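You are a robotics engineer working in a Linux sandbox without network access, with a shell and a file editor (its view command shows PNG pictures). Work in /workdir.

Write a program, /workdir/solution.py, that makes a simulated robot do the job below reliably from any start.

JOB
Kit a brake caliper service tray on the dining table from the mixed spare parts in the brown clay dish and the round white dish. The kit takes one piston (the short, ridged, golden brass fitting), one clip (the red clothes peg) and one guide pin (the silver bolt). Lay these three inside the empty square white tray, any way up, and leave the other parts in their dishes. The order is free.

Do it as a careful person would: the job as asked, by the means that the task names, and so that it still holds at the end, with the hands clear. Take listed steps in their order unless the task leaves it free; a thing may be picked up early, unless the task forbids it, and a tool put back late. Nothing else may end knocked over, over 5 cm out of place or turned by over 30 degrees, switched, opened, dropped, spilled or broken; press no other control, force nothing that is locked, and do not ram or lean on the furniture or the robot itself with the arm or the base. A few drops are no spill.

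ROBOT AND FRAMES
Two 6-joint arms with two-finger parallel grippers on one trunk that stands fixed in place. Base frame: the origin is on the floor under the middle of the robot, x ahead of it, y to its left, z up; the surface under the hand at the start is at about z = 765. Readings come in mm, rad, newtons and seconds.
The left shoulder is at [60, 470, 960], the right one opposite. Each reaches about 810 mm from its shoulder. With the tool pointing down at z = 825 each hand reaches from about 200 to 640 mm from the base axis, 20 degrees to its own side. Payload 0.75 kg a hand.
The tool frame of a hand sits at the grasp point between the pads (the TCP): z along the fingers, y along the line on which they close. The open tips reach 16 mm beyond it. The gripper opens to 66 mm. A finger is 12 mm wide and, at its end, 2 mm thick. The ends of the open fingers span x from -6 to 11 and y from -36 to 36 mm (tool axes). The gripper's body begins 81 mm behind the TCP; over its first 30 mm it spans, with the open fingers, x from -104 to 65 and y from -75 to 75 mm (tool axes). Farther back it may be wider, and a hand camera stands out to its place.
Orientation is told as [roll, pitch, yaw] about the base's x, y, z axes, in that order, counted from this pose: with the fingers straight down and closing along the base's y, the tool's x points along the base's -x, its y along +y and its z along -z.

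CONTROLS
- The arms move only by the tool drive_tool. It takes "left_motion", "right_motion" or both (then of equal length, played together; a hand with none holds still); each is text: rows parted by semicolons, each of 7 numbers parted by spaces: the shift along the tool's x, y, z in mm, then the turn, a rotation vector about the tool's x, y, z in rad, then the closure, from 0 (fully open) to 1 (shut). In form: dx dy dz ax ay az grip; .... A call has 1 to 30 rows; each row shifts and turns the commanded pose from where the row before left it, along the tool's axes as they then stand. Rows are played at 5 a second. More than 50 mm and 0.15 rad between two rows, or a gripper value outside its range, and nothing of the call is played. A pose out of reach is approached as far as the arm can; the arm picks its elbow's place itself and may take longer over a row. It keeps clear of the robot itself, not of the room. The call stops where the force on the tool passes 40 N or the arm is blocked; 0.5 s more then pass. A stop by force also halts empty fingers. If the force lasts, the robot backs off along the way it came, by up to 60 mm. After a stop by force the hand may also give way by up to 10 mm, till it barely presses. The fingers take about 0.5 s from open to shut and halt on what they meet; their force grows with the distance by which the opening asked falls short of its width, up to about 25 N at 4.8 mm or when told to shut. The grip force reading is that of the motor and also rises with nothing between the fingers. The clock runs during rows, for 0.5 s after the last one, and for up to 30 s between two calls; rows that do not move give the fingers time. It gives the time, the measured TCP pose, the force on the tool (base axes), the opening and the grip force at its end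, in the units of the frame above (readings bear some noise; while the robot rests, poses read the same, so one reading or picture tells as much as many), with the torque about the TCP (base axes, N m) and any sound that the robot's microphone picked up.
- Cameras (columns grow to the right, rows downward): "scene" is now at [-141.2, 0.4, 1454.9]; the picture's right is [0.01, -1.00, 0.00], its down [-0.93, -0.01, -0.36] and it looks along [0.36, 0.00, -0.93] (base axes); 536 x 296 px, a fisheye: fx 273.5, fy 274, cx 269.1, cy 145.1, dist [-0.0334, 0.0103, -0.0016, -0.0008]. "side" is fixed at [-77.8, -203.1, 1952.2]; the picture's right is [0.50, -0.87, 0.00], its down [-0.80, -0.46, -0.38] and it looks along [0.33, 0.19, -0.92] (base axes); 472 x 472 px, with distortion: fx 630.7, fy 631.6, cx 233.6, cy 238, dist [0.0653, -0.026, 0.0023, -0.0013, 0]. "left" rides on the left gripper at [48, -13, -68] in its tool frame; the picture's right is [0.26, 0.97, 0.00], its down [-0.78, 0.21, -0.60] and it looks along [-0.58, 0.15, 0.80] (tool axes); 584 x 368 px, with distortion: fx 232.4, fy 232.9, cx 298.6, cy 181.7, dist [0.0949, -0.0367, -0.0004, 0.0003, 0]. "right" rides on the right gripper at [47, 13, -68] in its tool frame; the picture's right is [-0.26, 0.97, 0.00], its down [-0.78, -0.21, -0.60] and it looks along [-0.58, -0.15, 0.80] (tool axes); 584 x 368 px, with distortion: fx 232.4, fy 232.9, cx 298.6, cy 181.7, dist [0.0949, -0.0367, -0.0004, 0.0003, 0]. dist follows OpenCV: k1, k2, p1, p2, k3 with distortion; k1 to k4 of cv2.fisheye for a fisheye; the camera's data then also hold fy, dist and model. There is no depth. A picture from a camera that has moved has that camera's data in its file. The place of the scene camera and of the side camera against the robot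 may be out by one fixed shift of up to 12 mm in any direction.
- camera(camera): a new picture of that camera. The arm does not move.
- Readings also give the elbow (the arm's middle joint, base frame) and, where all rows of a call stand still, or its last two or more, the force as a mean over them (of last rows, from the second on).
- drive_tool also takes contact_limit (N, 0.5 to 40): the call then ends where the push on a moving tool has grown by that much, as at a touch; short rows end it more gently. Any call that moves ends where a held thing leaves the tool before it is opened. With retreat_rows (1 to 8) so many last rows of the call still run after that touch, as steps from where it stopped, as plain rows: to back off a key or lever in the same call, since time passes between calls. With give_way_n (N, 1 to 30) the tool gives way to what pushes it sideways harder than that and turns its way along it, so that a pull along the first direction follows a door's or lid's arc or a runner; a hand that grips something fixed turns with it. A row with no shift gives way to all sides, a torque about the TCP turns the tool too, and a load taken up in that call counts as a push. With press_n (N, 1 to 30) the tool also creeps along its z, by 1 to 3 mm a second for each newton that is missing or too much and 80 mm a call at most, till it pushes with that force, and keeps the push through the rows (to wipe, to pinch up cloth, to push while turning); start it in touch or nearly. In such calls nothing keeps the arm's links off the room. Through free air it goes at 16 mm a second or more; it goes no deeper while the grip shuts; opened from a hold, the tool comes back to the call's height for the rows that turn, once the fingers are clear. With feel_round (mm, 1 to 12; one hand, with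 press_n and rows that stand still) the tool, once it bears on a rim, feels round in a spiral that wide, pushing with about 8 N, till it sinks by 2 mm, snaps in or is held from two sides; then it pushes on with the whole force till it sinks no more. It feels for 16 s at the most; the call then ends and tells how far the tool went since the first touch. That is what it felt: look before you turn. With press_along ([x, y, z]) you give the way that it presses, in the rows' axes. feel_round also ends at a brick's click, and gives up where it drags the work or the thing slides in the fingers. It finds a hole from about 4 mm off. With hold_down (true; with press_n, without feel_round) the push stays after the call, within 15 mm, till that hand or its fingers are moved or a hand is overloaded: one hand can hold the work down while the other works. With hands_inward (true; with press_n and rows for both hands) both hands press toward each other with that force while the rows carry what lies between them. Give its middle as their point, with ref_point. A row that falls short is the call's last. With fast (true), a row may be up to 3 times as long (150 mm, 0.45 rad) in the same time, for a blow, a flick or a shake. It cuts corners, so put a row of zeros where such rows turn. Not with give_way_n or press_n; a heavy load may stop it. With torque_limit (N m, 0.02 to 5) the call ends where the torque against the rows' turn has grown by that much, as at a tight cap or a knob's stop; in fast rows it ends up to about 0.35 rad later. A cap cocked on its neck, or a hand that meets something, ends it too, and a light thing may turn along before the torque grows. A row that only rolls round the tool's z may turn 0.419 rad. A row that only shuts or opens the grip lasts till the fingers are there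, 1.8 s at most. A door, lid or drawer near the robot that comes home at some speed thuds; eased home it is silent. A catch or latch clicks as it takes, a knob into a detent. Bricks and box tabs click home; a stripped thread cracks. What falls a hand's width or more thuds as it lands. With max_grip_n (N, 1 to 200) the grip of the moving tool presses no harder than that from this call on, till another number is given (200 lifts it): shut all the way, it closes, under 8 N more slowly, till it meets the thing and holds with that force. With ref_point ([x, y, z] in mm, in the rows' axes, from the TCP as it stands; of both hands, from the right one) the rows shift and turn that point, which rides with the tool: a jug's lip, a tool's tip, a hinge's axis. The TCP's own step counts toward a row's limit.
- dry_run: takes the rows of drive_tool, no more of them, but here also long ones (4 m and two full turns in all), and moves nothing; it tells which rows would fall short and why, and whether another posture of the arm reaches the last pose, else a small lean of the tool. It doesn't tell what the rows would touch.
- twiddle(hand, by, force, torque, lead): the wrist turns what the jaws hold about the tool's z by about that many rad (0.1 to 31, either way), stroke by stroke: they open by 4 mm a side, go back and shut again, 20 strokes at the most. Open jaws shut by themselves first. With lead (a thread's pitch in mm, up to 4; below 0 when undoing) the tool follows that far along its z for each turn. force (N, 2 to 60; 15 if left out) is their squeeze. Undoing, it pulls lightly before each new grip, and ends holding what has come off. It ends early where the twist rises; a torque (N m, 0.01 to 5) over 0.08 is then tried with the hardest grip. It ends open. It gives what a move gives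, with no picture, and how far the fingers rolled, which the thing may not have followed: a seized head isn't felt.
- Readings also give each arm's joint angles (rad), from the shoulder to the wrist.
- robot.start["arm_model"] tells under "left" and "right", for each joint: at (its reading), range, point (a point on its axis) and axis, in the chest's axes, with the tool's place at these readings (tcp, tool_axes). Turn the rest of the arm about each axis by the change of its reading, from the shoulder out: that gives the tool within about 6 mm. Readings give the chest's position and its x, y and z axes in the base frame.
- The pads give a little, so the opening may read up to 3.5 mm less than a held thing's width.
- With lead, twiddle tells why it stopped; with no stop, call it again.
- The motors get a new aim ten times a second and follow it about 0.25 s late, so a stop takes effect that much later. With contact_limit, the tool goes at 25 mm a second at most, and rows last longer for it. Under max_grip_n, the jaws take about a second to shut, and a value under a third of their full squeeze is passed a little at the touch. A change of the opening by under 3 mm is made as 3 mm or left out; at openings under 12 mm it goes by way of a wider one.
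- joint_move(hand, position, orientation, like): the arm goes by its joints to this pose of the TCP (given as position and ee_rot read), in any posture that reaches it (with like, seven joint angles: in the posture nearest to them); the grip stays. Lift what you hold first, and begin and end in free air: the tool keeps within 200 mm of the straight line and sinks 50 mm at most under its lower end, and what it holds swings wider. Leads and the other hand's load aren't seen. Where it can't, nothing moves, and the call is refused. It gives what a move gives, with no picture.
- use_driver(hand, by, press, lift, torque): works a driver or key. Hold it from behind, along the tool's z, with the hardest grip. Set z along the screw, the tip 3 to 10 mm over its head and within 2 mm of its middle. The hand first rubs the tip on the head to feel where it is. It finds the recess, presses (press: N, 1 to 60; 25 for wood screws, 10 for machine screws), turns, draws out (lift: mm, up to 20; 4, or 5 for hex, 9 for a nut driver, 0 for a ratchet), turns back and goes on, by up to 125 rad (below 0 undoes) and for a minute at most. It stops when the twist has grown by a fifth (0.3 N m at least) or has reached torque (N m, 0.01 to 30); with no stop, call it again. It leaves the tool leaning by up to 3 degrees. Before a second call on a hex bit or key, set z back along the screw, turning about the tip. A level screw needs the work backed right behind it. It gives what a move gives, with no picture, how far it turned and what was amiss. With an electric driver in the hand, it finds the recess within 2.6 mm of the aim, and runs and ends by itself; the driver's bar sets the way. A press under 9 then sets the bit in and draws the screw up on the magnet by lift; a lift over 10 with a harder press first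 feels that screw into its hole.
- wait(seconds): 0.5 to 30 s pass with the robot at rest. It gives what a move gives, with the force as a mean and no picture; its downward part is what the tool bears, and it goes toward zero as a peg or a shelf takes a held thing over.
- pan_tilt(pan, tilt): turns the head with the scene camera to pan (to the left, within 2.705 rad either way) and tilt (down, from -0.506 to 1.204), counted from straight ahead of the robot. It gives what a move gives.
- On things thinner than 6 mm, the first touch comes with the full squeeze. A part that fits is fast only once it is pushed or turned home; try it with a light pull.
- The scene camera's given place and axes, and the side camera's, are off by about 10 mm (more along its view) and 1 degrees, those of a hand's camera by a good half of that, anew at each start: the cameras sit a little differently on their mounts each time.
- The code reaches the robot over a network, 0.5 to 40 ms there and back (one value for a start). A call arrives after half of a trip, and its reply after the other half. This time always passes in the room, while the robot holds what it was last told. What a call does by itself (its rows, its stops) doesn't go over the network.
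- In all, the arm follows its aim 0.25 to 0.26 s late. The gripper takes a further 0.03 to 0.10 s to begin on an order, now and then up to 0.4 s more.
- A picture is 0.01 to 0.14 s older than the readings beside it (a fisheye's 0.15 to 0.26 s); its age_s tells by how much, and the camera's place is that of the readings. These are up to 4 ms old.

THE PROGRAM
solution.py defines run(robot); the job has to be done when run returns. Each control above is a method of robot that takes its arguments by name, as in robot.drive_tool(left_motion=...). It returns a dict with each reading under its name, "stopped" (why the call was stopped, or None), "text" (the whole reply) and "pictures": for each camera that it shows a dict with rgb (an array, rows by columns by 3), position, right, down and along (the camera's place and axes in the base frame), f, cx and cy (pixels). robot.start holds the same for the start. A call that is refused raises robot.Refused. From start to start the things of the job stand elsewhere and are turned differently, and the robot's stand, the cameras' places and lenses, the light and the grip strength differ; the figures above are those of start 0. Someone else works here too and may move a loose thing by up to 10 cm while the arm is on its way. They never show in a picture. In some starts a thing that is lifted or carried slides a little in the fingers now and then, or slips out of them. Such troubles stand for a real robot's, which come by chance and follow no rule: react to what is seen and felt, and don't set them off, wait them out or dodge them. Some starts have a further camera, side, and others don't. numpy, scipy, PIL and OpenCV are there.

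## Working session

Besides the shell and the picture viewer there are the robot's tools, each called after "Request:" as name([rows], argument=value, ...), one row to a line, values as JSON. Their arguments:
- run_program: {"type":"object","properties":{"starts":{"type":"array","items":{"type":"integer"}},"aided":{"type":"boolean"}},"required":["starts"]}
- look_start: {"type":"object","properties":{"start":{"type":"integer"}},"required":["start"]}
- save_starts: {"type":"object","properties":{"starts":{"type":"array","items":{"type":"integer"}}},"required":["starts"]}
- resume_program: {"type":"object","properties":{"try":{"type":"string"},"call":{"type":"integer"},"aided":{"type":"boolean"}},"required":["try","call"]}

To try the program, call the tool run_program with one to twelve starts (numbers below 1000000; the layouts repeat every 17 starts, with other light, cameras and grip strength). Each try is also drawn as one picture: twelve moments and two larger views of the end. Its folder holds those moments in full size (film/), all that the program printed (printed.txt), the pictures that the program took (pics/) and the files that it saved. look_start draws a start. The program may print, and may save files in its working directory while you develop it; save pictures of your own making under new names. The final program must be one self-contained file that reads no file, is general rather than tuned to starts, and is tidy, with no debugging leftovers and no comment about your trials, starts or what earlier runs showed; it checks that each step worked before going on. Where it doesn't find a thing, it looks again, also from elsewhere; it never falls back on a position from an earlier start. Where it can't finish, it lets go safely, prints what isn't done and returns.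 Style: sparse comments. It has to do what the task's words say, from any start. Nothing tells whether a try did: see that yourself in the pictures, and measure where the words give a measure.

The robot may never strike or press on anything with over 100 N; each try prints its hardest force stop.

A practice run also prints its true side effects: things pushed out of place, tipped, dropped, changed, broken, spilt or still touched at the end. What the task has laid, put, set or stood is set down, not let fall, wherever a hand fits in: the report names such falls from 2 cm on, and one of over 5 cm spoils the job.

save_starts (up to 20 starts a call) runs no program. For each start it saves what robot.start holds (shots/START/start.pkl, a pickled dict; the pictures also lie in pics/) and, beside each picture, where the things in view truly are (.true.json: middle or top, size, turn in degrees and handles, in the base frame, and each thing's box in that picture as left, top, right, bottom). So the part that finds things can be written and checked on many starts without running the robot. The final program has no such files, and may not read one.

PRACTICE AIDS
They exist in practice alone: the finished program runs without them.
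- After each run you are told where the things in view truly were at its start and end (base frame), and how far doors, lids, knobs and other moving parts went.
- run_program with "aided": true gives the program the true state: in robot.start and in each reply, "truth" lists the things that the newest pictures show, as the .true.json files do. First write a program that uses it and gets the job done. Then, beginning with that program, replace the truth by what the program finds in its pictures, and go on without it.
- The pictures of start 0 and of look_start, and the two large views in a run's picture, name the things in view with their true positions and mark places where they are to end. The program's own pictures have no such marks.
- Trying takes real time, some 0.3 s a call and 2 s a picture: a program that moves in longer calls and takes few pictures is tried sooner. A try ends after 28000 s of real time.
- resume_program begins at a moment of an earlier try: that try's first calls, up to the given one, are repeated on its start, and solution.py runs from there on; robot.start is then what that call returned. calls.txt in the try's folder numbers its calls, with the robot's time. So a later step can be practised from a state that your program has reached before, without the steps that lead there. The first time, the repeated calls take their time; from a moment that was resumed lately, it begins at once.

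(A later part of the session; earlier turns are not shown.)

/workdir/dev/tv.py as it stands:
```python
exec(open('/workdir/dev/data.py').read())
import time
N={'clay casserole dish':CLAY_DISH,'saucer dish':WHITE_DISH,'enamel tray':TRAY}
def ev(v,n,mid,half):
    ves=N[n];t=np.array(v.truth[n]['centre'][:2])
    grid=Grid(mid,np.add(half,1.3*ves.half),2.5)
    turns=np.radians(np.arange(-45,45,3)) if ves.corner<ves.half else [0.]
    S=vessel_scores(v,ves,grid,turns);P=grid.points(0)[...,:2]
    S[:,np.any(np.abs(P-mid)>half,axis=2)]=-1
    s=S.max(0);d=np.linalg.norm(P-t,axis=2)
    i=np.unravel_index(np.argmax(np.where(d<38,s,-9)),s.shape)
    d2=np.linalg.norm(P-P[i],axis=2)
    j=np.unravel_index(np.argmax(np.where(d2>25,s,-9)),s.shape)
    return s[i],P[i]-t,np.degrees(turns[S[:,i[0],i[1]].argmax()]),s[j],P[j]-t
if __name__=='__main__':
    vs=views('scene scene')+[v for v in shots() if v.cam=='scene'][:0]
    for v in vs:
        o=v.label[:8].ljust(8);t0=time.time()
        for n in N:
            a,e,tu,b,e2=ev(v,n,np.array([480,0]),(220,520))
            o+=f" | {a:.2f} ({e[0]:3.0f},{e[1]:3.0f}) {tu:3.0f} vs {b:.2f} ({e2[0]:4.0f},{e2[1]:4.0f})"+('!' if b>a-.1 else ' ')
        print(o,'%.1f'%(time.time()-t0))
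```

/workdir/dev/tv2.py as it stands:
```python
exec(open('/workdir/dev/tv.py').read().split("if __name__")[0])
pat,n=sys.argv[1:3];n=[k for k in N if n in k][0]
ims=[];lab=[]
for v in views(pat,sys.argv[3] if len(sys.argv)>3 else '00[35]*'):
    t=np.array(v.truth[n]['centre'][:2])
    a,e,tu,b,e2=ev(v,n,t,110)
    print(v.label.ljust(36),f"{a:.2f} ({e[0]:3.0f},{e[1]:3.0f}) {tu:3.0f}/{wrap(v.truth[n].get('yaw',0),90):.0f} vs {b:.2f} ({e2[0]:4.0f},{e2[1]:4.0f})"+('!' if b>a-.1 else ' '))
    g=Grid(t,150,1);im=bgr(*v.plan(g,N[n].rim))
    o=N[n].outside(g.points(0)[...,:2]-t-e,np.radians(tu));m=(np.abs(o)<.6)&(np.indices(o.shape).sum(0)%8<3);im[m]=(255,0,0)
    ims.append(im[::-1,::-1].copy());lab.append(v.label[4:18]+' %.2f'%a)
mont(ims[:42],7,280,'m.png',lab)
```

View /workdir/dev/m.png

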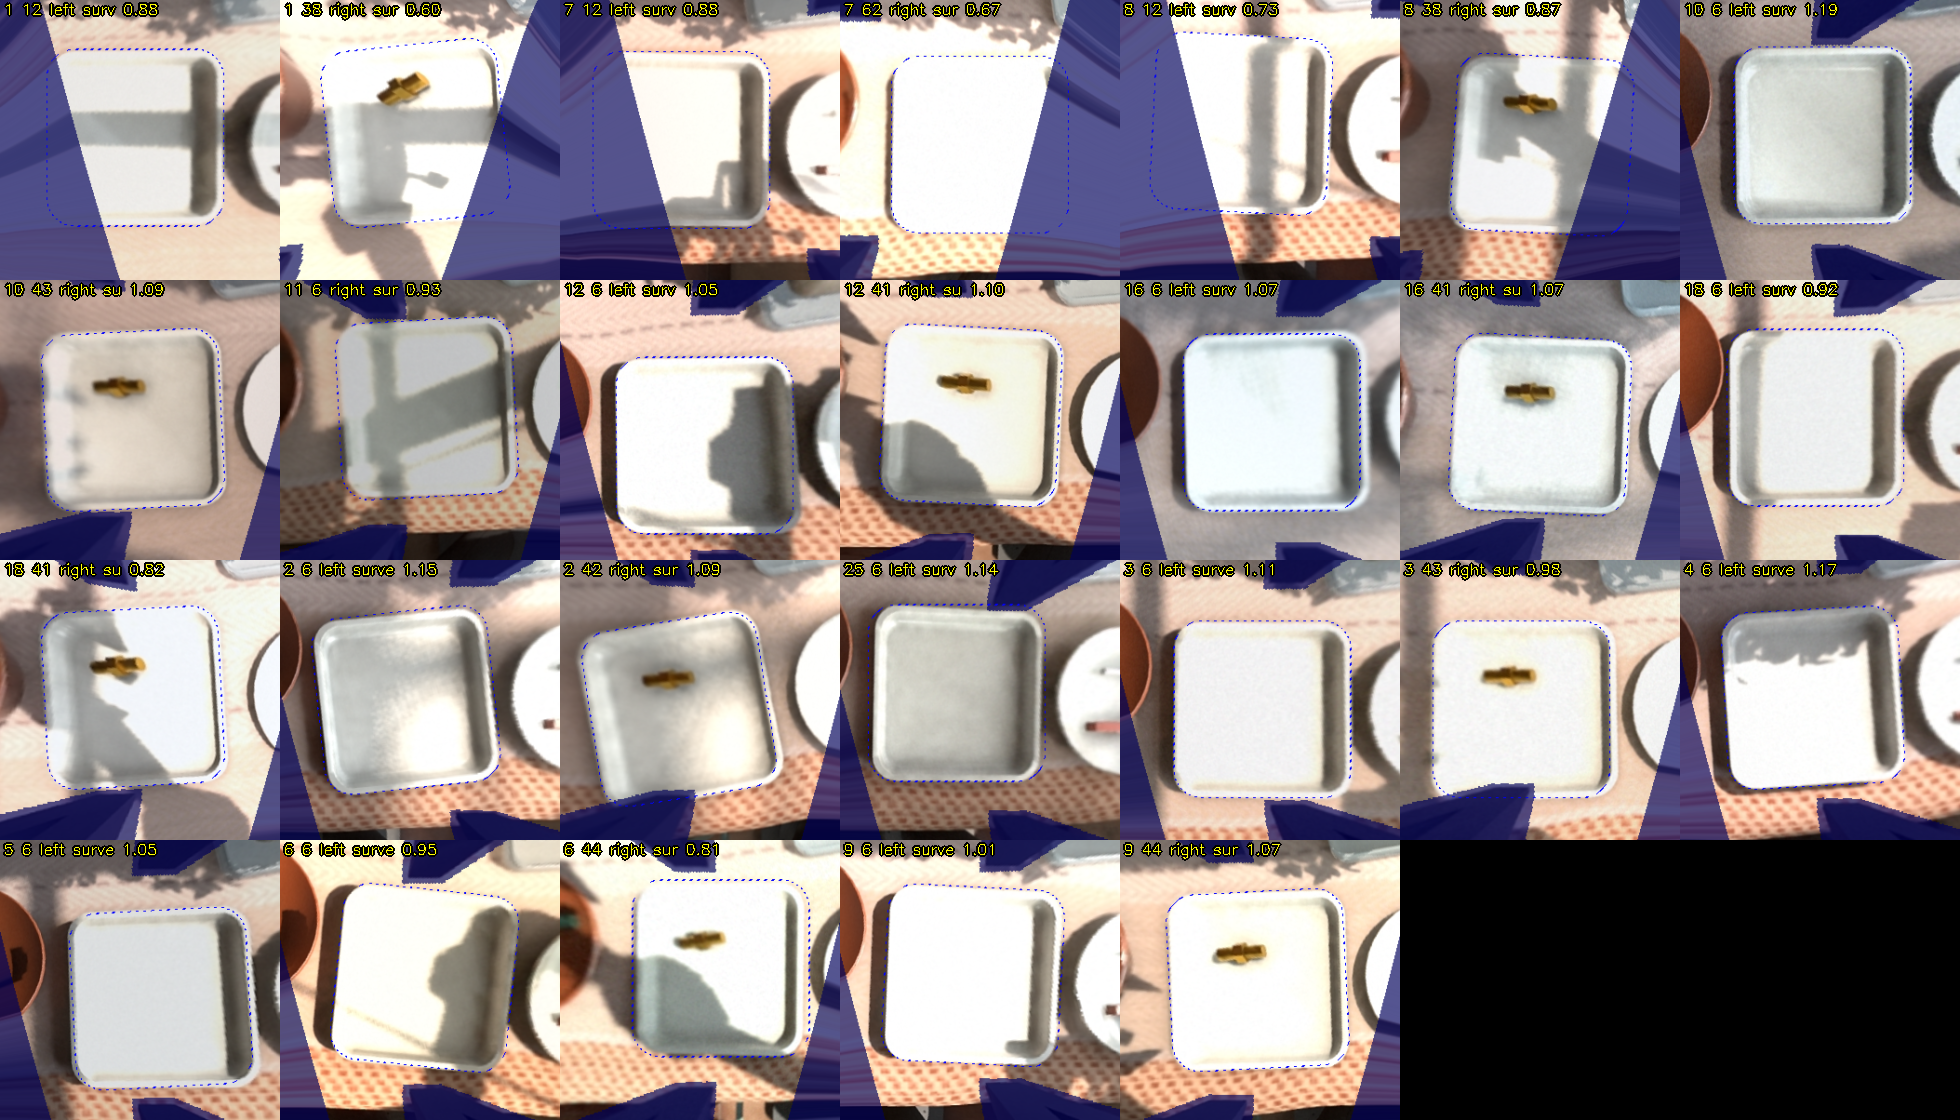

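```bash
cd /workdir/dev; python tv2.py '(left|right).*held over' tray '005*'
```

```text
005_10 26 left hose coupling held over 0.33 (  2, -8)   0/0 vs 0.31 (   2,  62)!
005_10 61 right coach bolt held over 0.46 (  2,  2)   6/1 vs 0.37 (   5, -55)!
005_10 91 right clothes peg held over 0.38 (  8, 28)  -3/0 vs 0.37 (   8, -55)!
005_11 25 right hose coupling held over 0.41 (  8, -5)   0/0 vs 0.34 (  10,  22)!
005_11 50 right coach bolt held over 0.46 (  5,  0)   6/0 vs 0.40 (  18,  22)!
005_11 79 right clothes peg held over 0.44 (  2,  0)  12/0 vs 0.35 (   5,  25)!
005_12 24 left hose coupling held over 0.22 ( -2,-10)   9/0 vs 0.37 ( -65,  28)!
005_12 58 right coach bolt held over 0.52 (  2,  8)  -6/0 vs 0.39 (  -5, -80) 
005_12 86 right clothes peg held over 0.40 (  2,  2)  -6/0 vs 0.37 (   5,  28)!
005_16 25 left hose coupling held over 0.30 (  0,-20)   3/0 vs 0.24 ( -62,  40)!
005_16 59 right coach bolt held over 0.33 ( -2, -2)  -3/0 vs 0.29 (   0,  22)!
005_16 91 right clothes peg held over 0.28 (  0, 25)  -6/0 vs 0.34 (  90,  18)!
005_18 25 left hose coupling held over 0.12 (  0, 32)   3/3 vs 0.28 ( -55, -30)!
005_18 59 right coach bolt held over 0.13 ( 22,-20)  27/3 vs 0.27 ( -70,  58)!
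005_18 87 right clothes peg held over 0.19 (  5, 20)   3/3 vs 0.28 ( 100,  18)!
005_2 24 left hose coupling held over 0.42 (  2,  2)   6/6 vs 0.48 (  -5,  50)!
005_2 60 right coach bolt held over  0.51 ( -5, 10)  15/6 vs 0.40 (  -2,  35) 
005_2 88 right clothes peg held over 0.48 ( -2, 18)   9/6 vs 0.35 (   8, -60) 
005_25 25 left hose coupling held over 0.50 (  5, 10)   0/0 vs 0.44 (   2,  70)!
005_25 54 left coach bolt held over  0.46 (  2, 15)  -3/1 vs 0.45 (   5,  50)!
005_25 82 left clothes peg held over 0.37 (  5,-12)   0/1 vs 0.37 (   8,  78)!
005_3 25 left hose coupling held over 0.28 ( -5,  2)  -3/0 vs 0.30 ( -60,  20)!
005_3 59 right coach bolt held over  0.34 ( -5, 20)   3/1 vs 0.29 (  30,  22)!
005_3 87 right clothes peg held over 0.40 ( -2, 25)  -3/1 vs 0.34 (  -5, -68)!
005_4 24 left hose coupling held over 0.34 (  0,  2)   3/0 vs 0.31 (   0,  52)!
005_4 56 left coach bolt held over   0.35 (  0,  5)   0/0 vs 0.33 (  -2,  42)!
005_4 85 left clothes peg held over  0.11 (  0,  5)   0/0 vs 0.21 ( 110, 110)!
005_5 25 left hose coupling held over 0.23 (  0,-20)   9/0 vs 0.35 ( -65,  12)!
005_5 54 left coach bolt held over   0.26 (-10, 32)   9/0 vs 0.26 ( -72,  22)!
005_5 83 left clothes peg held over  0.21 ( -5, -8)   6/0 vs 0.25 (  75,  28)!
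005_6 25 left hose coupling held over 0.10 (  0, -2)  -6/0 vs 0.21 ( -60,  15)!
005_6 63 right coach bolt held over  0.27 ( 15,-22)   3/-1 vs 0.26 (  40, -28)!
005_6 95 right clothes peg held over 0.25 ( 10,-20)   0/-1 vs 0.37 (  88,  18)!
005_9 25 left hose coupling held over 0.34 (  5,  8)   0/0 vs 0.30 (   2,  75)!
005_9 60 right coach bolt held over  0.51 (  0,  5)   3/0 vs 0.36 (   0, -75) 
005_9 89 right clothes peg held over 0.40 ( -5, 10)  12/0 vs 0.34 (   0, -72)!
```

View /workdir/dev/m.png

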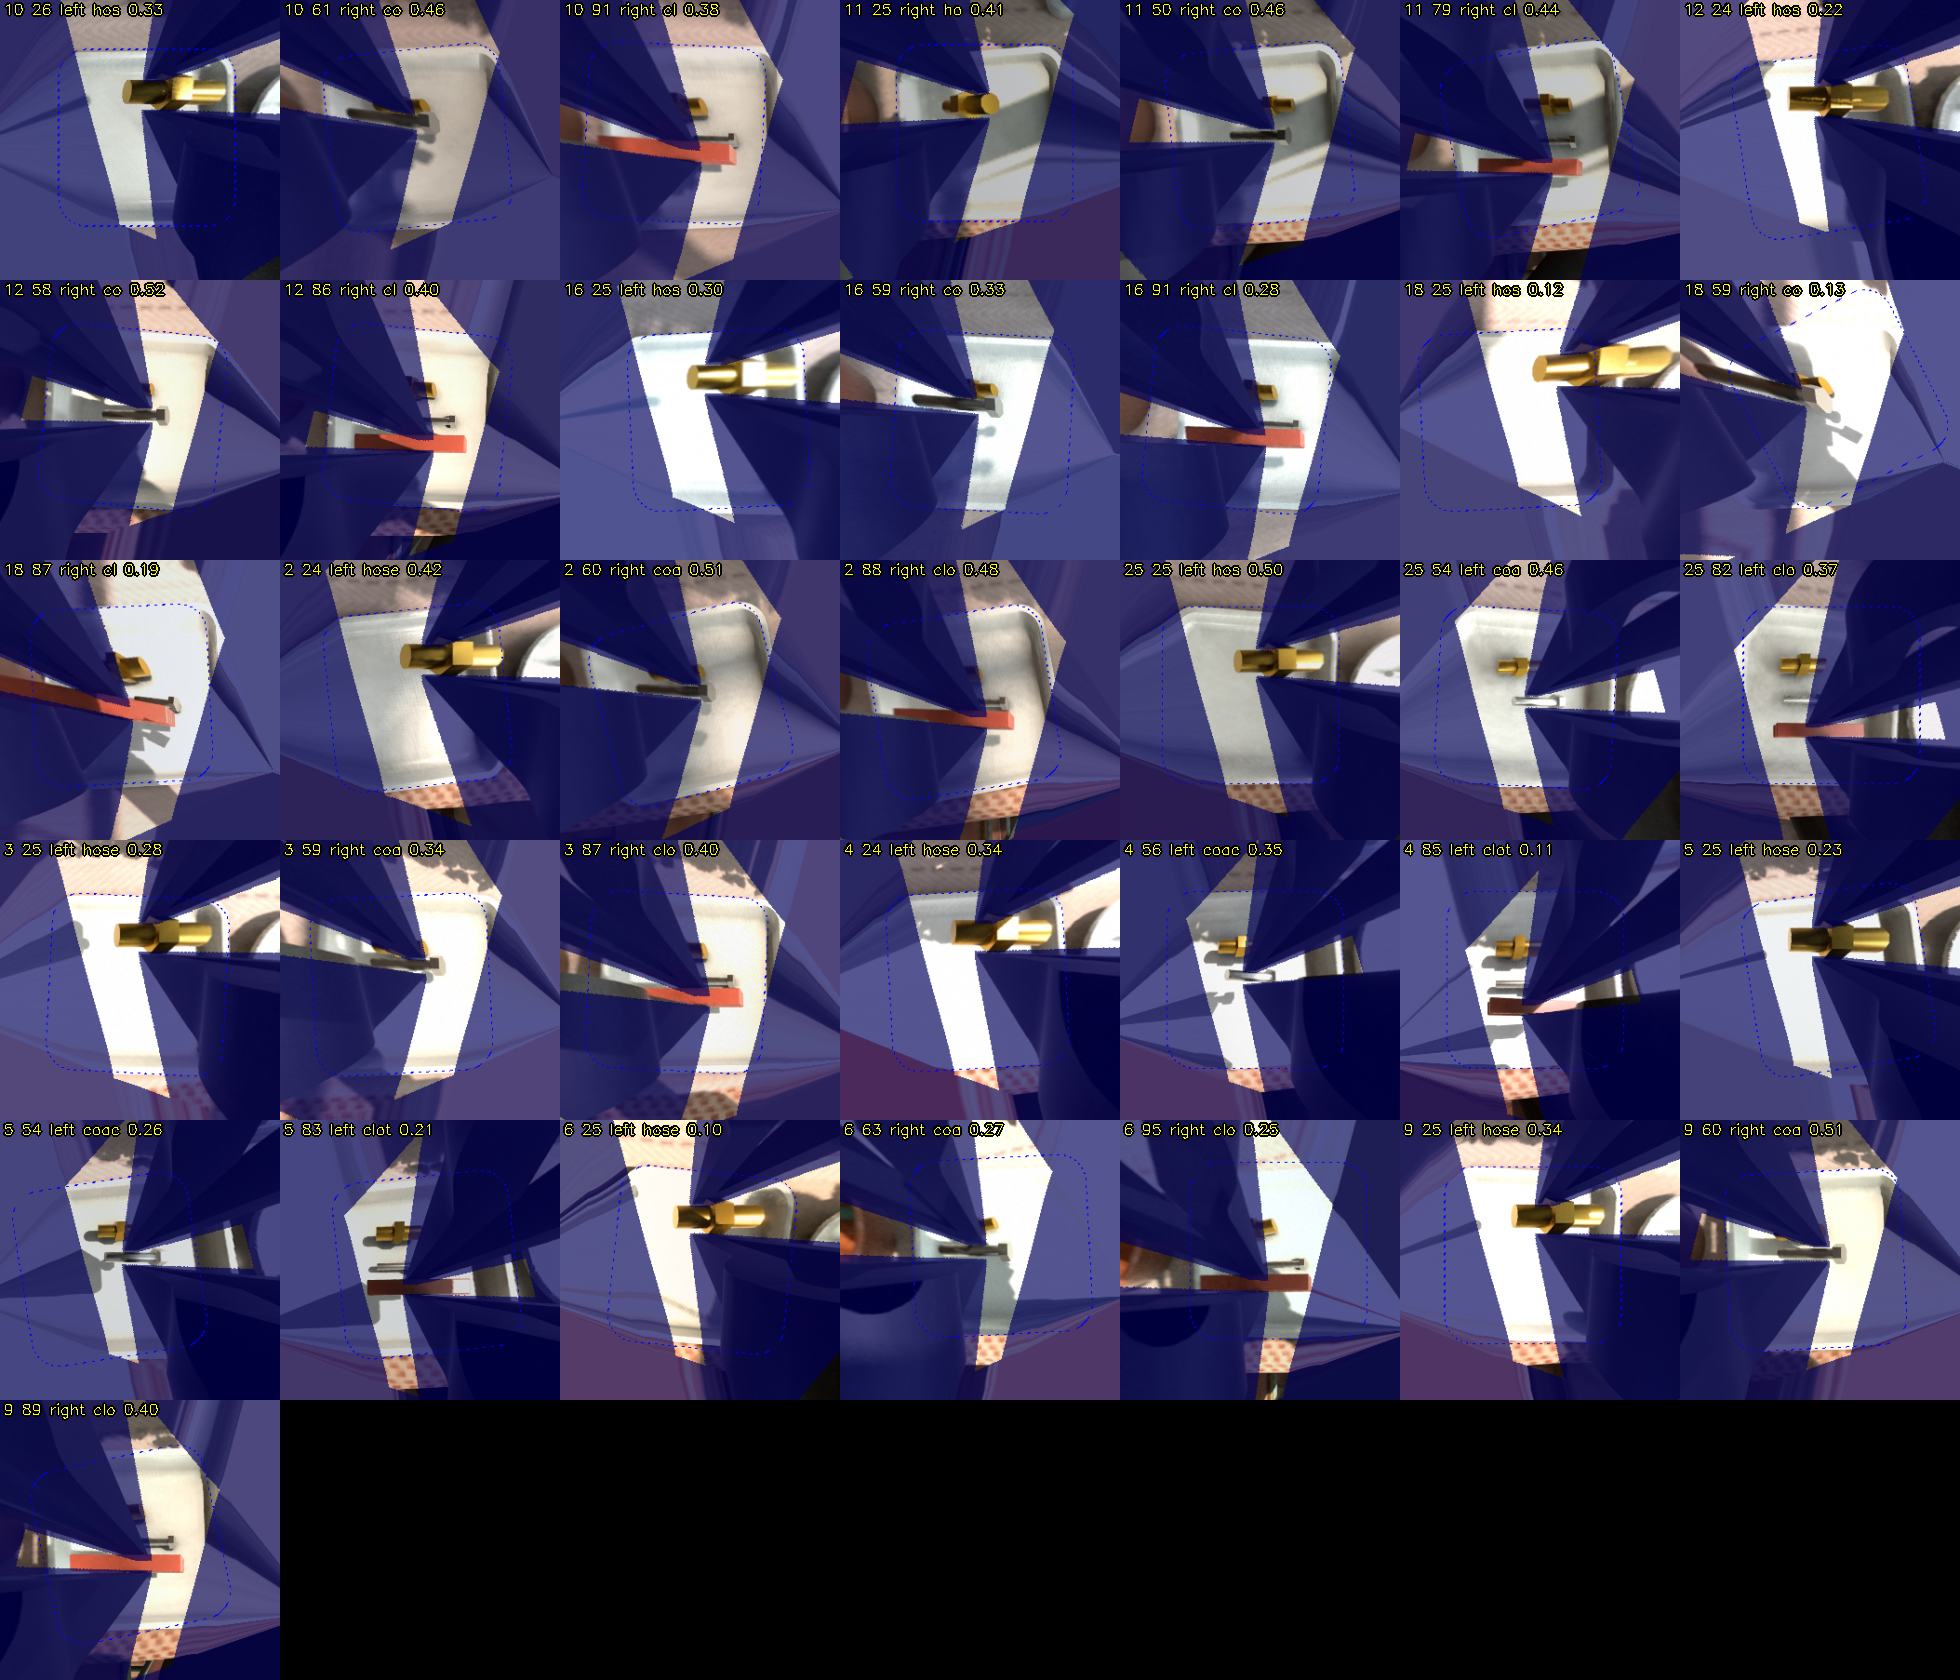

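```bash
cd /workdir/dev; python tv2.py 'scene.*(held over|held lift|scene)' tray '005*' | awk '{printf "%s%s", substr($0,5,6) substr($0,length($0)-48), (NR%2? " | ":"\n")}'
```

```text
10 4 s        1.10 (-20, 20)   0/0 vs 0.56 ( -22,  45)  | 10 24 ld lift 1.10 (-20, 20)   0/0 vs 0.55 ( -22,  45) 
10 27 ld over 0.96 (-22, 20)   0/0 vs 0.53 ( -48,  22)  | 10 59 ld lift 0.95 (-20, 18)   0/1 vs 0.61 ( -45,  20) 
10 62 ld over 0.76 (-22, 18)   0/1 vs 0.38 ( -48,  15)  | 10 89 ld lift 0.95 (-20, 20)   0/0 vs 0.44 ( -22,  45) 
10 92 ld over 0.65 (-25, 18)   0/0 vs 0.28 ( -25,  55)  | 11 4 s        1.08 (-15,-12)   0/0 vs 0.60 ( -18,  12) 
11 23 ld lift 1.09 (-15,-12)   0/0 vs 0.57 ( -12,  12)  | 11 26 ld over 0.91 (-15,-12)   0/0 vs 0.43 ( -18,  12) 
11 48 ld lift 1.08 (-15,-12)   0/0 vs 0.58 ( -12,  12)  | 11 51 ld over 0.83 (-15,-12)   0/0 vs 0.40 ( -12,  12) 
11 77 ld lift 1.06 (-12,-12)   0/0 vs 0.54 ( -15,  12)  | 11 80 ld over 0.71 (-15,-12)   0/0 vs 0.28 ( -12,  12) 
12 4 s        0.82 ( -2, -8)   0/0 vs 0.44 (   0,  18)  | 12 22 ld lift 0.82 ( -2, -8)   0/0 vs 0.43 (   0,  18) 
12 25 ld over 0.77 ( -2, -8)   0/0 vs 0.37 ( -28,  -2)  | 12 56 ld lift 0.79 ( -5, -5)   0/0 vs 0.34 (  -8,  20) 
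12 59 ld over 0.67 ( -2, -8)   0/0 vs 0.35 (   0,  18)  | 12 84 ld lift 0.72 ( -2, -8)   0/0 vs 0.39 ( -28,  -5) 
12 87 ld over 0.54 ( -5, -8)   0/0 vs 0.37 ( -32,  -8)  | 16 4 s        1.07 (-20, -2)   0/0 vs 0.60 ( -45,   0) 
16 23 ld lift 1.08 (-20, -2)   0/0 vs 0.62 ( -45,   0)  | 16 26 ld over 0.95 (-22, -2)   0/0 vs 0.58 ( -48,   0) 
16 57 ld lift 1.04 (-20, -2)   0/0 vs 0.58 ( -22,  22)  | 16 60 ld over 0.81 (-20, -2)   0/0 vs 0.46 ( -18,  22) 
16 89 ld lift 1.04 (-20, -2)   0/0 vs 0.57 ( -45,   0)  | 16 92 ld over 0.56 (-22, -2)   0/0 vs 0.38 ( -48,  -5) 
18 4 s        0.64 ( 15, 10)   3/3 vs 0.44 (  18, -30)  | 18 23 ld lift 0.63 ( 15, 10)   3/3 vs 0.44 (  18, -28) 
18 26 ld over 0.72 ( 15, 10)   3/3 vs 0.47 (  18, -28)  | 18 57 ld lift 0.66 ( 18,  8)   3/3 vs 0.42 (  20, -35) 
18 60 ld over 0.49 ( 18, 10)   3/3 vs 0.24 (  15, -15)  | 18 85 ld lift 0.64 ( 15,  8)   3/3 vs 0.33 ( -42,   2) 
18 88 ld over 0.40 ( 15, 10)   3/3 vs 0.21 ( -10,   5)  | 2 4 sc        1.12 ( -8,  2)   6/6 vs 0.67 ( -10,  28) 
2 22 sld lift 1.12 ( -8,  2)   6/6 vs 0.69 ( -10,  28)  | 2 25 sld over 0.97 (-10,  2)   6/6 vs 0.50 ( -12,  28) 
2 58 sd lift  1.09 ( -8,  2)   6/6 vs 0.61 ( -10,  28)  | 2 61 sd over  0.79 (-10,  5)   6/6 vs 0.42 ( -12,  30) 
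2 86 sld lift 1.09 ( -8,  2)   6/6 vs 0.59 ( -10,  28)  | 2 89 sld over 0.63 (-12,  2)   6/6 vs 0.23 ( -15,  28) 
25 4 s        0.92 ( 22, 30)   0/0 vs 0.52 (  48,  32)  | 25 23 ld lift 0.92 ( 22, 30)   0/0 vs 0.52 (  48,  32) 
25 26 ld over 0.90 ( 20, 30)   3/0 vs 0.45 (  18,   5)  | 25 52 ld lift 0.90 ( 22, 30)   0/1 vs 0.50 (  48,  32) 
25 55 ld over 0.72 ( 22, 30)   0/1 vs 0.37 (  28,   5)  | 25 80 ld lift 0.86 ( 22, 30)   0/1 vs 0.56 (  48,  32) 
25 83 ld over 0.57 ( 18, 30)   0/1 vs 0.24 (  -8,  32)  | 3 4 sc        0.79 ( 10, 18)   3/0 vs 0.51 (  52,  18) 
3 23 sld lift 0.79 ( 10, 18)   3/0 vs 0.51 (  52,  18)  | 3 26 sld over 0.80 (  8, 18)   3/0 vs 0.48 (  32,  15) 
3 57 sd lift  0.77 ( 10, 18)   3/1 vs 0.46 (  35,  20)  | 3 60 sd over  0.65 ( 10, 15)   3/1 vs 0.41 ( -28,  15) 
3 85 sld lift 0.80 (  8, 18)   3/1 vs 0.46 (  68,  15)  | 3 88 sld over 0.68 ( 10, 15)   3/1 vs 0.35 ( -30,  12) 
4 4 sc        0.98 ( 15, 10)  -3/0 vs 0.58 ( -10,  12)  | 4 22 sld lift 0.99 ( 15, 10)  -3/0 vs 0.59 ( -10,  12) 
4 25 sld over 0.89 ( 12,  8)   0/0 vs 0.58 ( -12,  10)  | 4 54 sd lift  0.97 ( 18, 10)   0/0 vs 0.57 (  -8,  12) 
4 57 sd over  0.79 ( 12, 10)  -3/0 vs 0.42 ( -12,  12)  | 4 83 sld lift 0.85 ( 12, 10)   0/0 vs 0.45 ( -12,  12) 
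4 86 sld over 0.50 ( 10,  8)  -3/0 vs 0.32 ( -15,  10)  | 5 4 sc        0.83 (  2, 10)   0/0 vs 0.60 (  28,  12) 
5 23 sld lift 0.90 (  2,  8)   0/0 vs 0.61 (  28,  10)  | 5 26 sld over 0.86 ( -2, 10)   3/0 vs 0.47 (  22,   8) 
5 52 sd lift  0.88 (  2,  8)   0/0 vs 0.49 (  25,  20)  | 5 55 sd over  0.78 (  2, 10)   0/0 vs 0.32 (  28,   8) 
5 81 sld lift 0.75 ( -2,  8)   0/0 vs 0.46 ( -28,  10)  | 5 84 sld over 0.52 (  0,  5)   0/0 vs 0.23 ( -25,   8) 
6 4 sc        0.77 (  2,  0)   0/0 vs 0.41 (   5,  25)  | 6 23 sld lift 0.78 (  2,  0)   0/0 vs 0.41 (   5,  25) 
6 26 sld over 0.75 (  0,  0)   0/0 vs 0.34 (  25,  -2)  | 6 61 s lift  0.93 (  5,  0)   0/-1 vs 0.53 (  32,   0) 
6 64 s over  0.67 (  5,  0)  -3/-1 vs 0.35 (  30,  -5)  | 6 93 sd lift 0.78 (  5,  0)  -3/-1 vs 0.43 ( -20,   2) 
6 96 sd over 0.60 (  2,  0)   0/-1 vs 0.39 ( -22,   2)  | 9 4 sc        0.94 (  8, 12)   0/0 vs 0.53 (   5,  38) 
9 23 sld lift 0.96 (  8, 12)   0/0 vs 0.54 (   5,  38)  | 9 26 sld over 0.85 (  5, 12)   0/0 vs 0.44 ( -20,  15) 
9 58 sd lift  0.90 (  5, 12)   0/0 vs 0.46 (  38,  12)  | 9 61 sd over  0.67 (  2, 12)   0/0 vs 0.41 (  28,  10) 
9 87 sld lift 0.88 (  5, 12)   0/0 vs 0.44 (  38,  15)  | 9 90 sld over 0.61 (  2, 12)   0/0 vs 0.27 ( -22,  15) 
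```

View /workdir/dev/m.png

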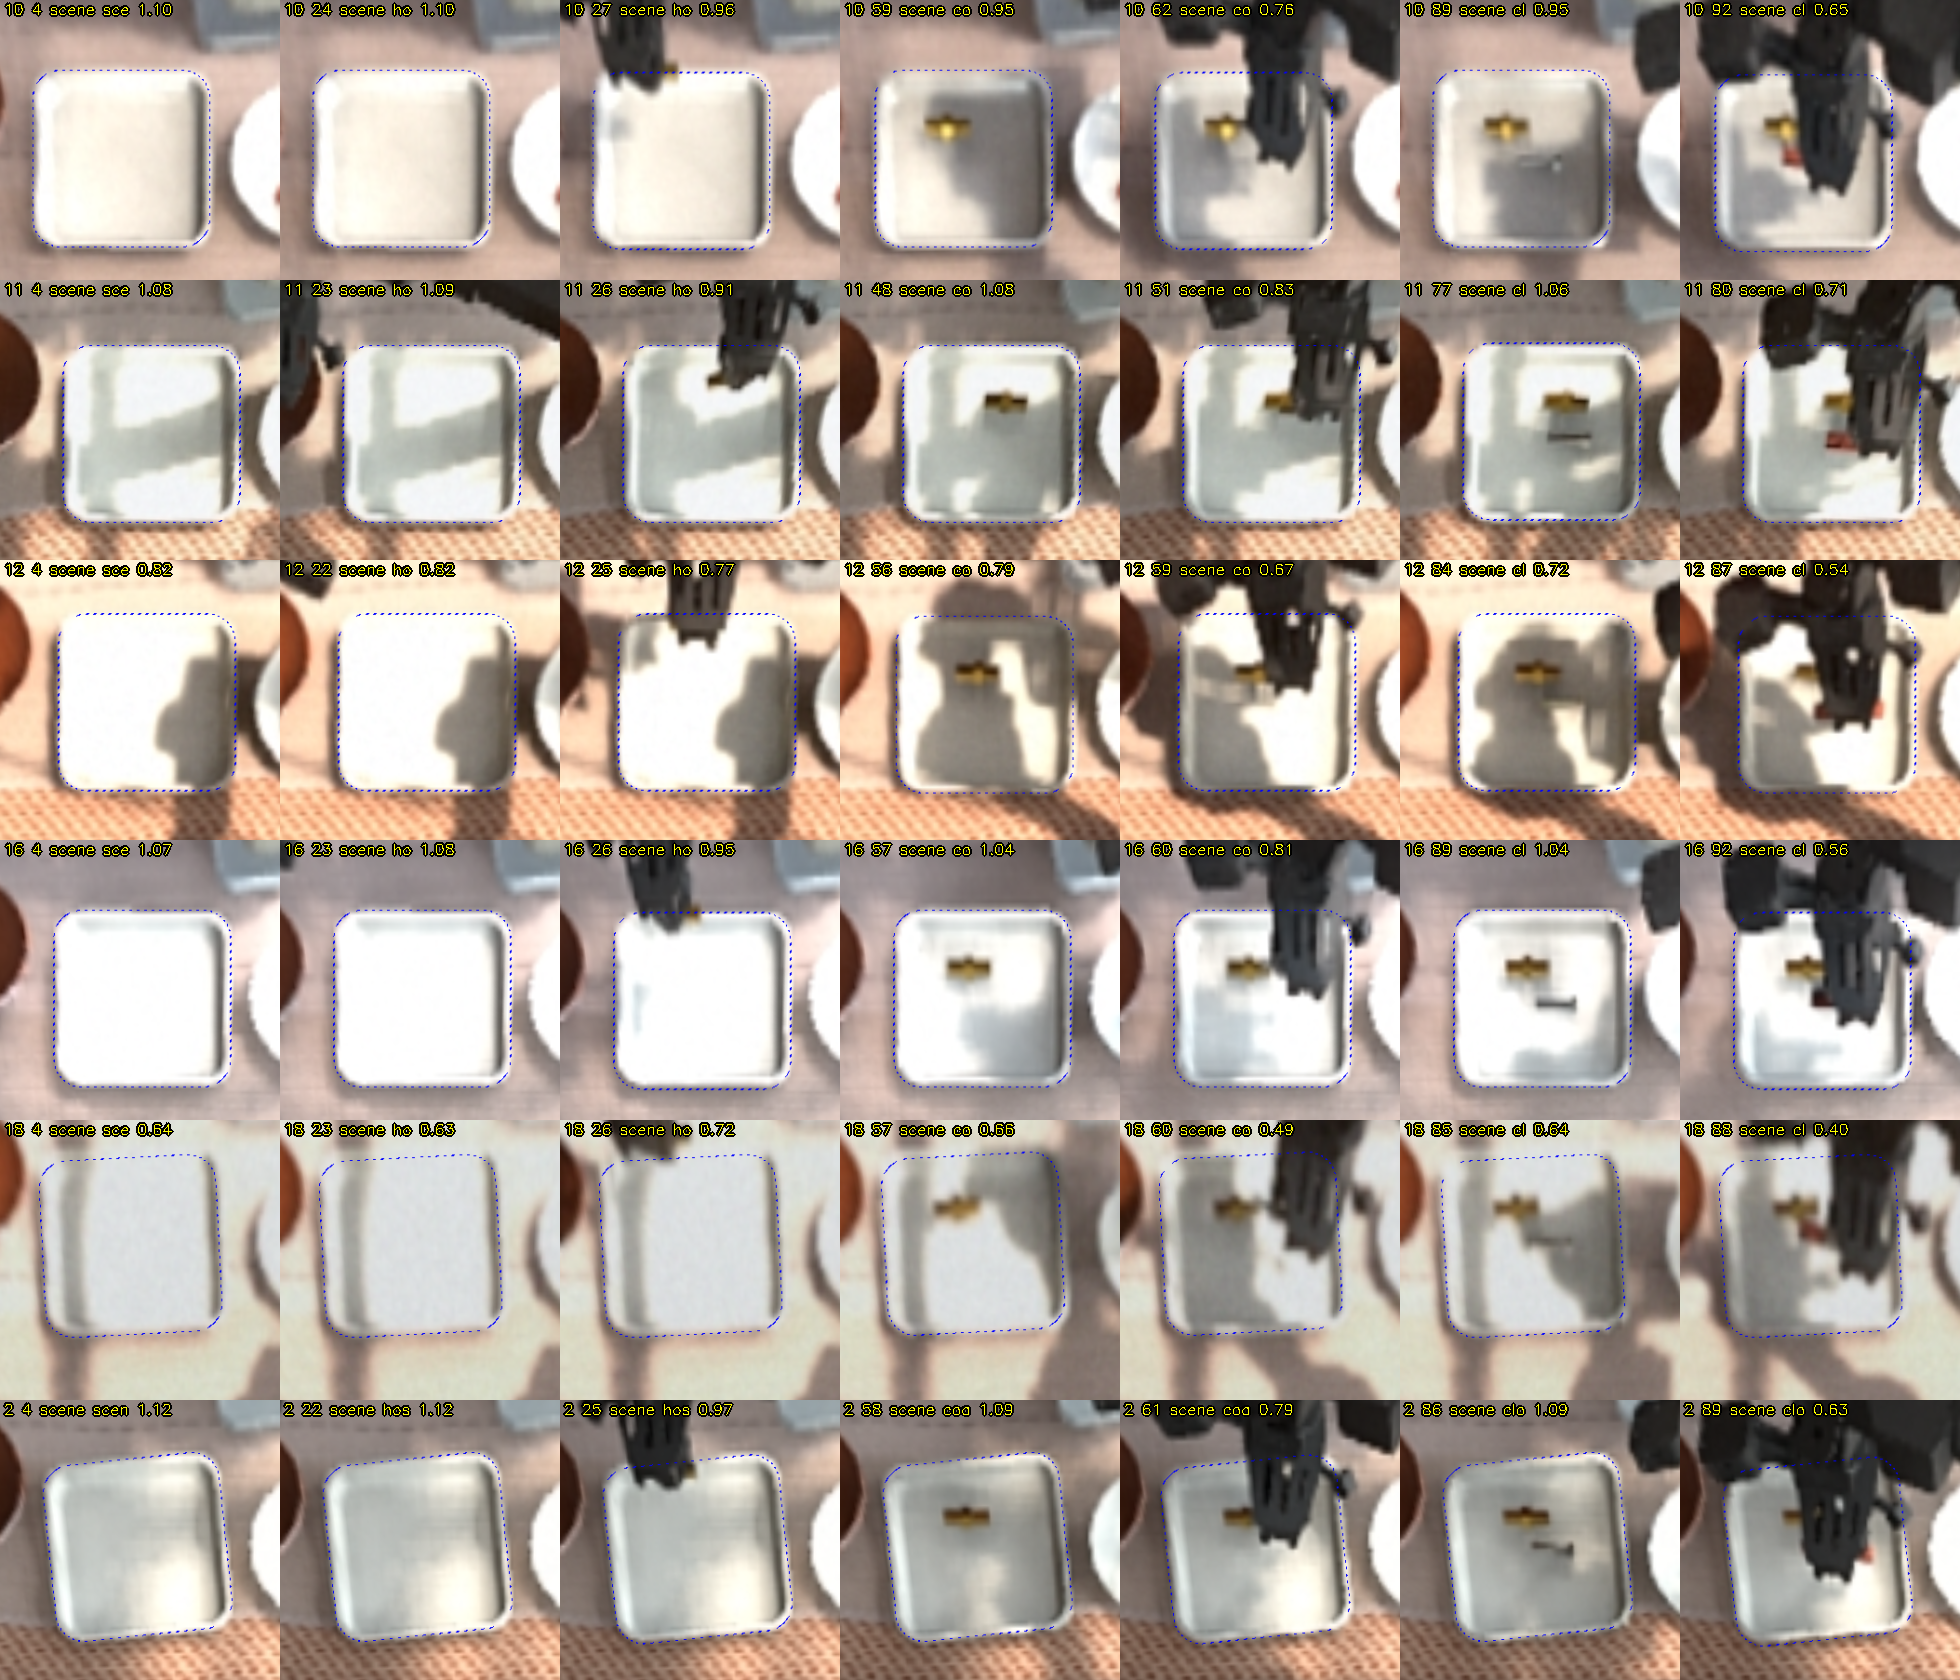

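```bash
cd /workdir/dev; python tv2.py '(after|final tray)' tray '005*' | awk '{printf "%s%s", substr($0,5,8) substr($0,length($0)-46), (NR%2? " | ":"\n")}'
```

```text
10 38 leter   0.81 (  2, -8)   3/1 vs 0.61 (   2,  30)  | 10 40 le      1.15 (  2, -2)   0/1 vs 0.74 (   5,  22) 
10 72 rir     1.04 (  5,  8)   0/0 vs 0.57 (   5, -20)  | 10 103 rter   0.97 (  5, 10)   0/0 vs 0.49 (  50,  10) 
10 105 r      1.05 (  0,  8)   0/0 vs 0.45 (  25,  10)  | 11 34 rifter  0.74 (  8, -8)   3/0 vs 0.48 (   5,  18) 
11 61 rir     0.82 (  5, -5)   6/0 vs 0.48 (   8,  20)  | 11 92 rier    0.90 (  5,  0)   6/0 vs 0.47 (   2,  25) 
11 94 ri      0.88 ( 12, -8)   3/0 vs 0.42 (   8,  18)  | 12 36 leter   0.72 (-10,-10)   3/0 vs 0.59 ( -12,  25) 
12 38 le      1.02 (-28, -2)   0/0 vs 0.76 ( -25,  22)  | 12 68 rir     0.84 (  2,  8)  -3/0 vs 0.44 (  25,  20) 
12 98 rier    0.94 (  2,  5)  -3/0 vs 0.41 (   0, -20)  | 12 100 r      1.03 (  5,  8)  -3/0 vs 0.44 (   8,  32) 
16 36 leter   0.84 (  2,-15)   3/0 vs 0.63 (  -2,  15)  | 16 38 le      1.05 ( -2,-12)   0/0 vs 0.79 (  -5,  12) 
16 73 rir     0.80 ( -5,  0)  -3/0 vs 0.50 (  -2,  25)  | 16 104 rter   0.77 ( -5, -2)  -3/1 vs 0.51 (  20,  -5) 
16 106 r      1.02 ( -8,  0)  -3/1 vs 0.49 (  18,  -2)  | 18 36 leter   0.57 (  0,  5)   0/3 vs 0.49 (   0,  40)!
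18 38 le      0.92 (  0,  5)   0/3 vs 0.52 (   2,  30)  | 18 68 rir     0.65 (  8,  8)   3/3 vs 0.38 (  10, -30) 
18 101 rter   0.63 ( 10,  8)   3/2 vs 0.36 ( -15,  10)  | 18 103 r      0.79 (  5,  8)   3/2 vs 0.48 (   5, -20) 
2 37 lefer    0.93 (  0, 10)   6/6 vs 0.70 (  -2,  40)  | 2 39 lef      1.14 ( -2, 15)   6/6 vs 0.72 (  -5,  40) 
2 70 rig      1.02 ( -5, 20)   9/6 vs 0.57 (  20,  25)  | 2 100 rier    1.01 ( -5, 18)   9/6 vs 0.52 ( -42,  15) 
2 102 ri      1.04 (-10, 22)   9/6 vs 0.54 (  -5,  -2)  | 25 37 leter   0.92 (  2, 18)  -3/1 vs 0.68 (   2,  48) 
25 64 le      0.92 (  5, 15)  -3/1 vs 0.71 (   8,  48)  | 25 94 ler     1.12 (  5, 12)  -3/0 vs 0.72 (   8,  45) 
25 96 le      1.12 (  8, 28)   0/0 vs 0.80 (   8,  55)  | 3 38 lefer    0.80 ( -5, -2)   0/1 vs 0.63 (  -5,  30) 
3 40 lef      1.09 (-12,  0)   0/1 vs 0.72 ( -10,  25)  | 3 69 rig      0.97 ( -2, 18)  -3/1 vs 0.64 (  22,  15) 
3 98 rigr     0.90 ( -2, 15)  -6/1 vs 0.55 (  22,  12)  | 3 100 ri      0.87 ( -8, 20)   0/1 vs 0.45 ( -32,  18) 
4 37 lefer    0.83 (  2,  2)   3/0 vs 0.65 (   0,  32)  | 4 67 lef      0.82 (  2,  5)   3/0 vs 0.63 (   0,  38) 
4 98 lef      0.93 (  2,  8)   3/1 vs 0.71 (   0,  40)  | 4 100 le      1.12 (  2, 10)   3/1 vs 0.78 (   0,  38) 
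5 37 lefer    0.74 ( -8,-20)   6/0 vs 0.63 ( -10,  15)  | 5 66 lef      0.82 (-10,-15)   6/0 vs 0.61 ( -15,  20) 
5 96 lef     0.93 (-12, -8)   3/-2 vs 0.64 ( -10,  25)  | 5 98 lef     0.97 (-22,-15)   0/-2 vs 0.79 ( -20,  10) 
6 39 lefr    0.54 (  0,  0)  -9/-1 vs 0.36 (   5,  32)  | 6 41 lef     0.92 (  2, -5)  -6/-1 vs 0.65 (   5,  20) 
6 77 rig     0.46 ( 10,-25)   3/-1 vs 0.36 (  35, -22)! | 6 111 rier    0.67 ( 10,-25)   0/0 vs 0.43 (  12,   2) 
6 113 ri      0.67 ( 12,-28)   0/0 vs 0.49 (  15,   0)  | 9 39 lefer    0.78 (  2,  8)  -3/0 vs 0.61 (   5,  40) 
9 41 lef      1.12 (  5, 10)  -3/0 vs 0.71 (   2,  35)  | 9 71 rig      0.85 (  0,  2)   3/0 vs 0.47 (  25,   8) 
9 101 rier    0.90 (  0,  5)   3/1 vs 0.44 (  68,   8)  | 9 103 ri      1.07 (  0,  2)   3/1 vs 0.43 (  25,   5) 
```

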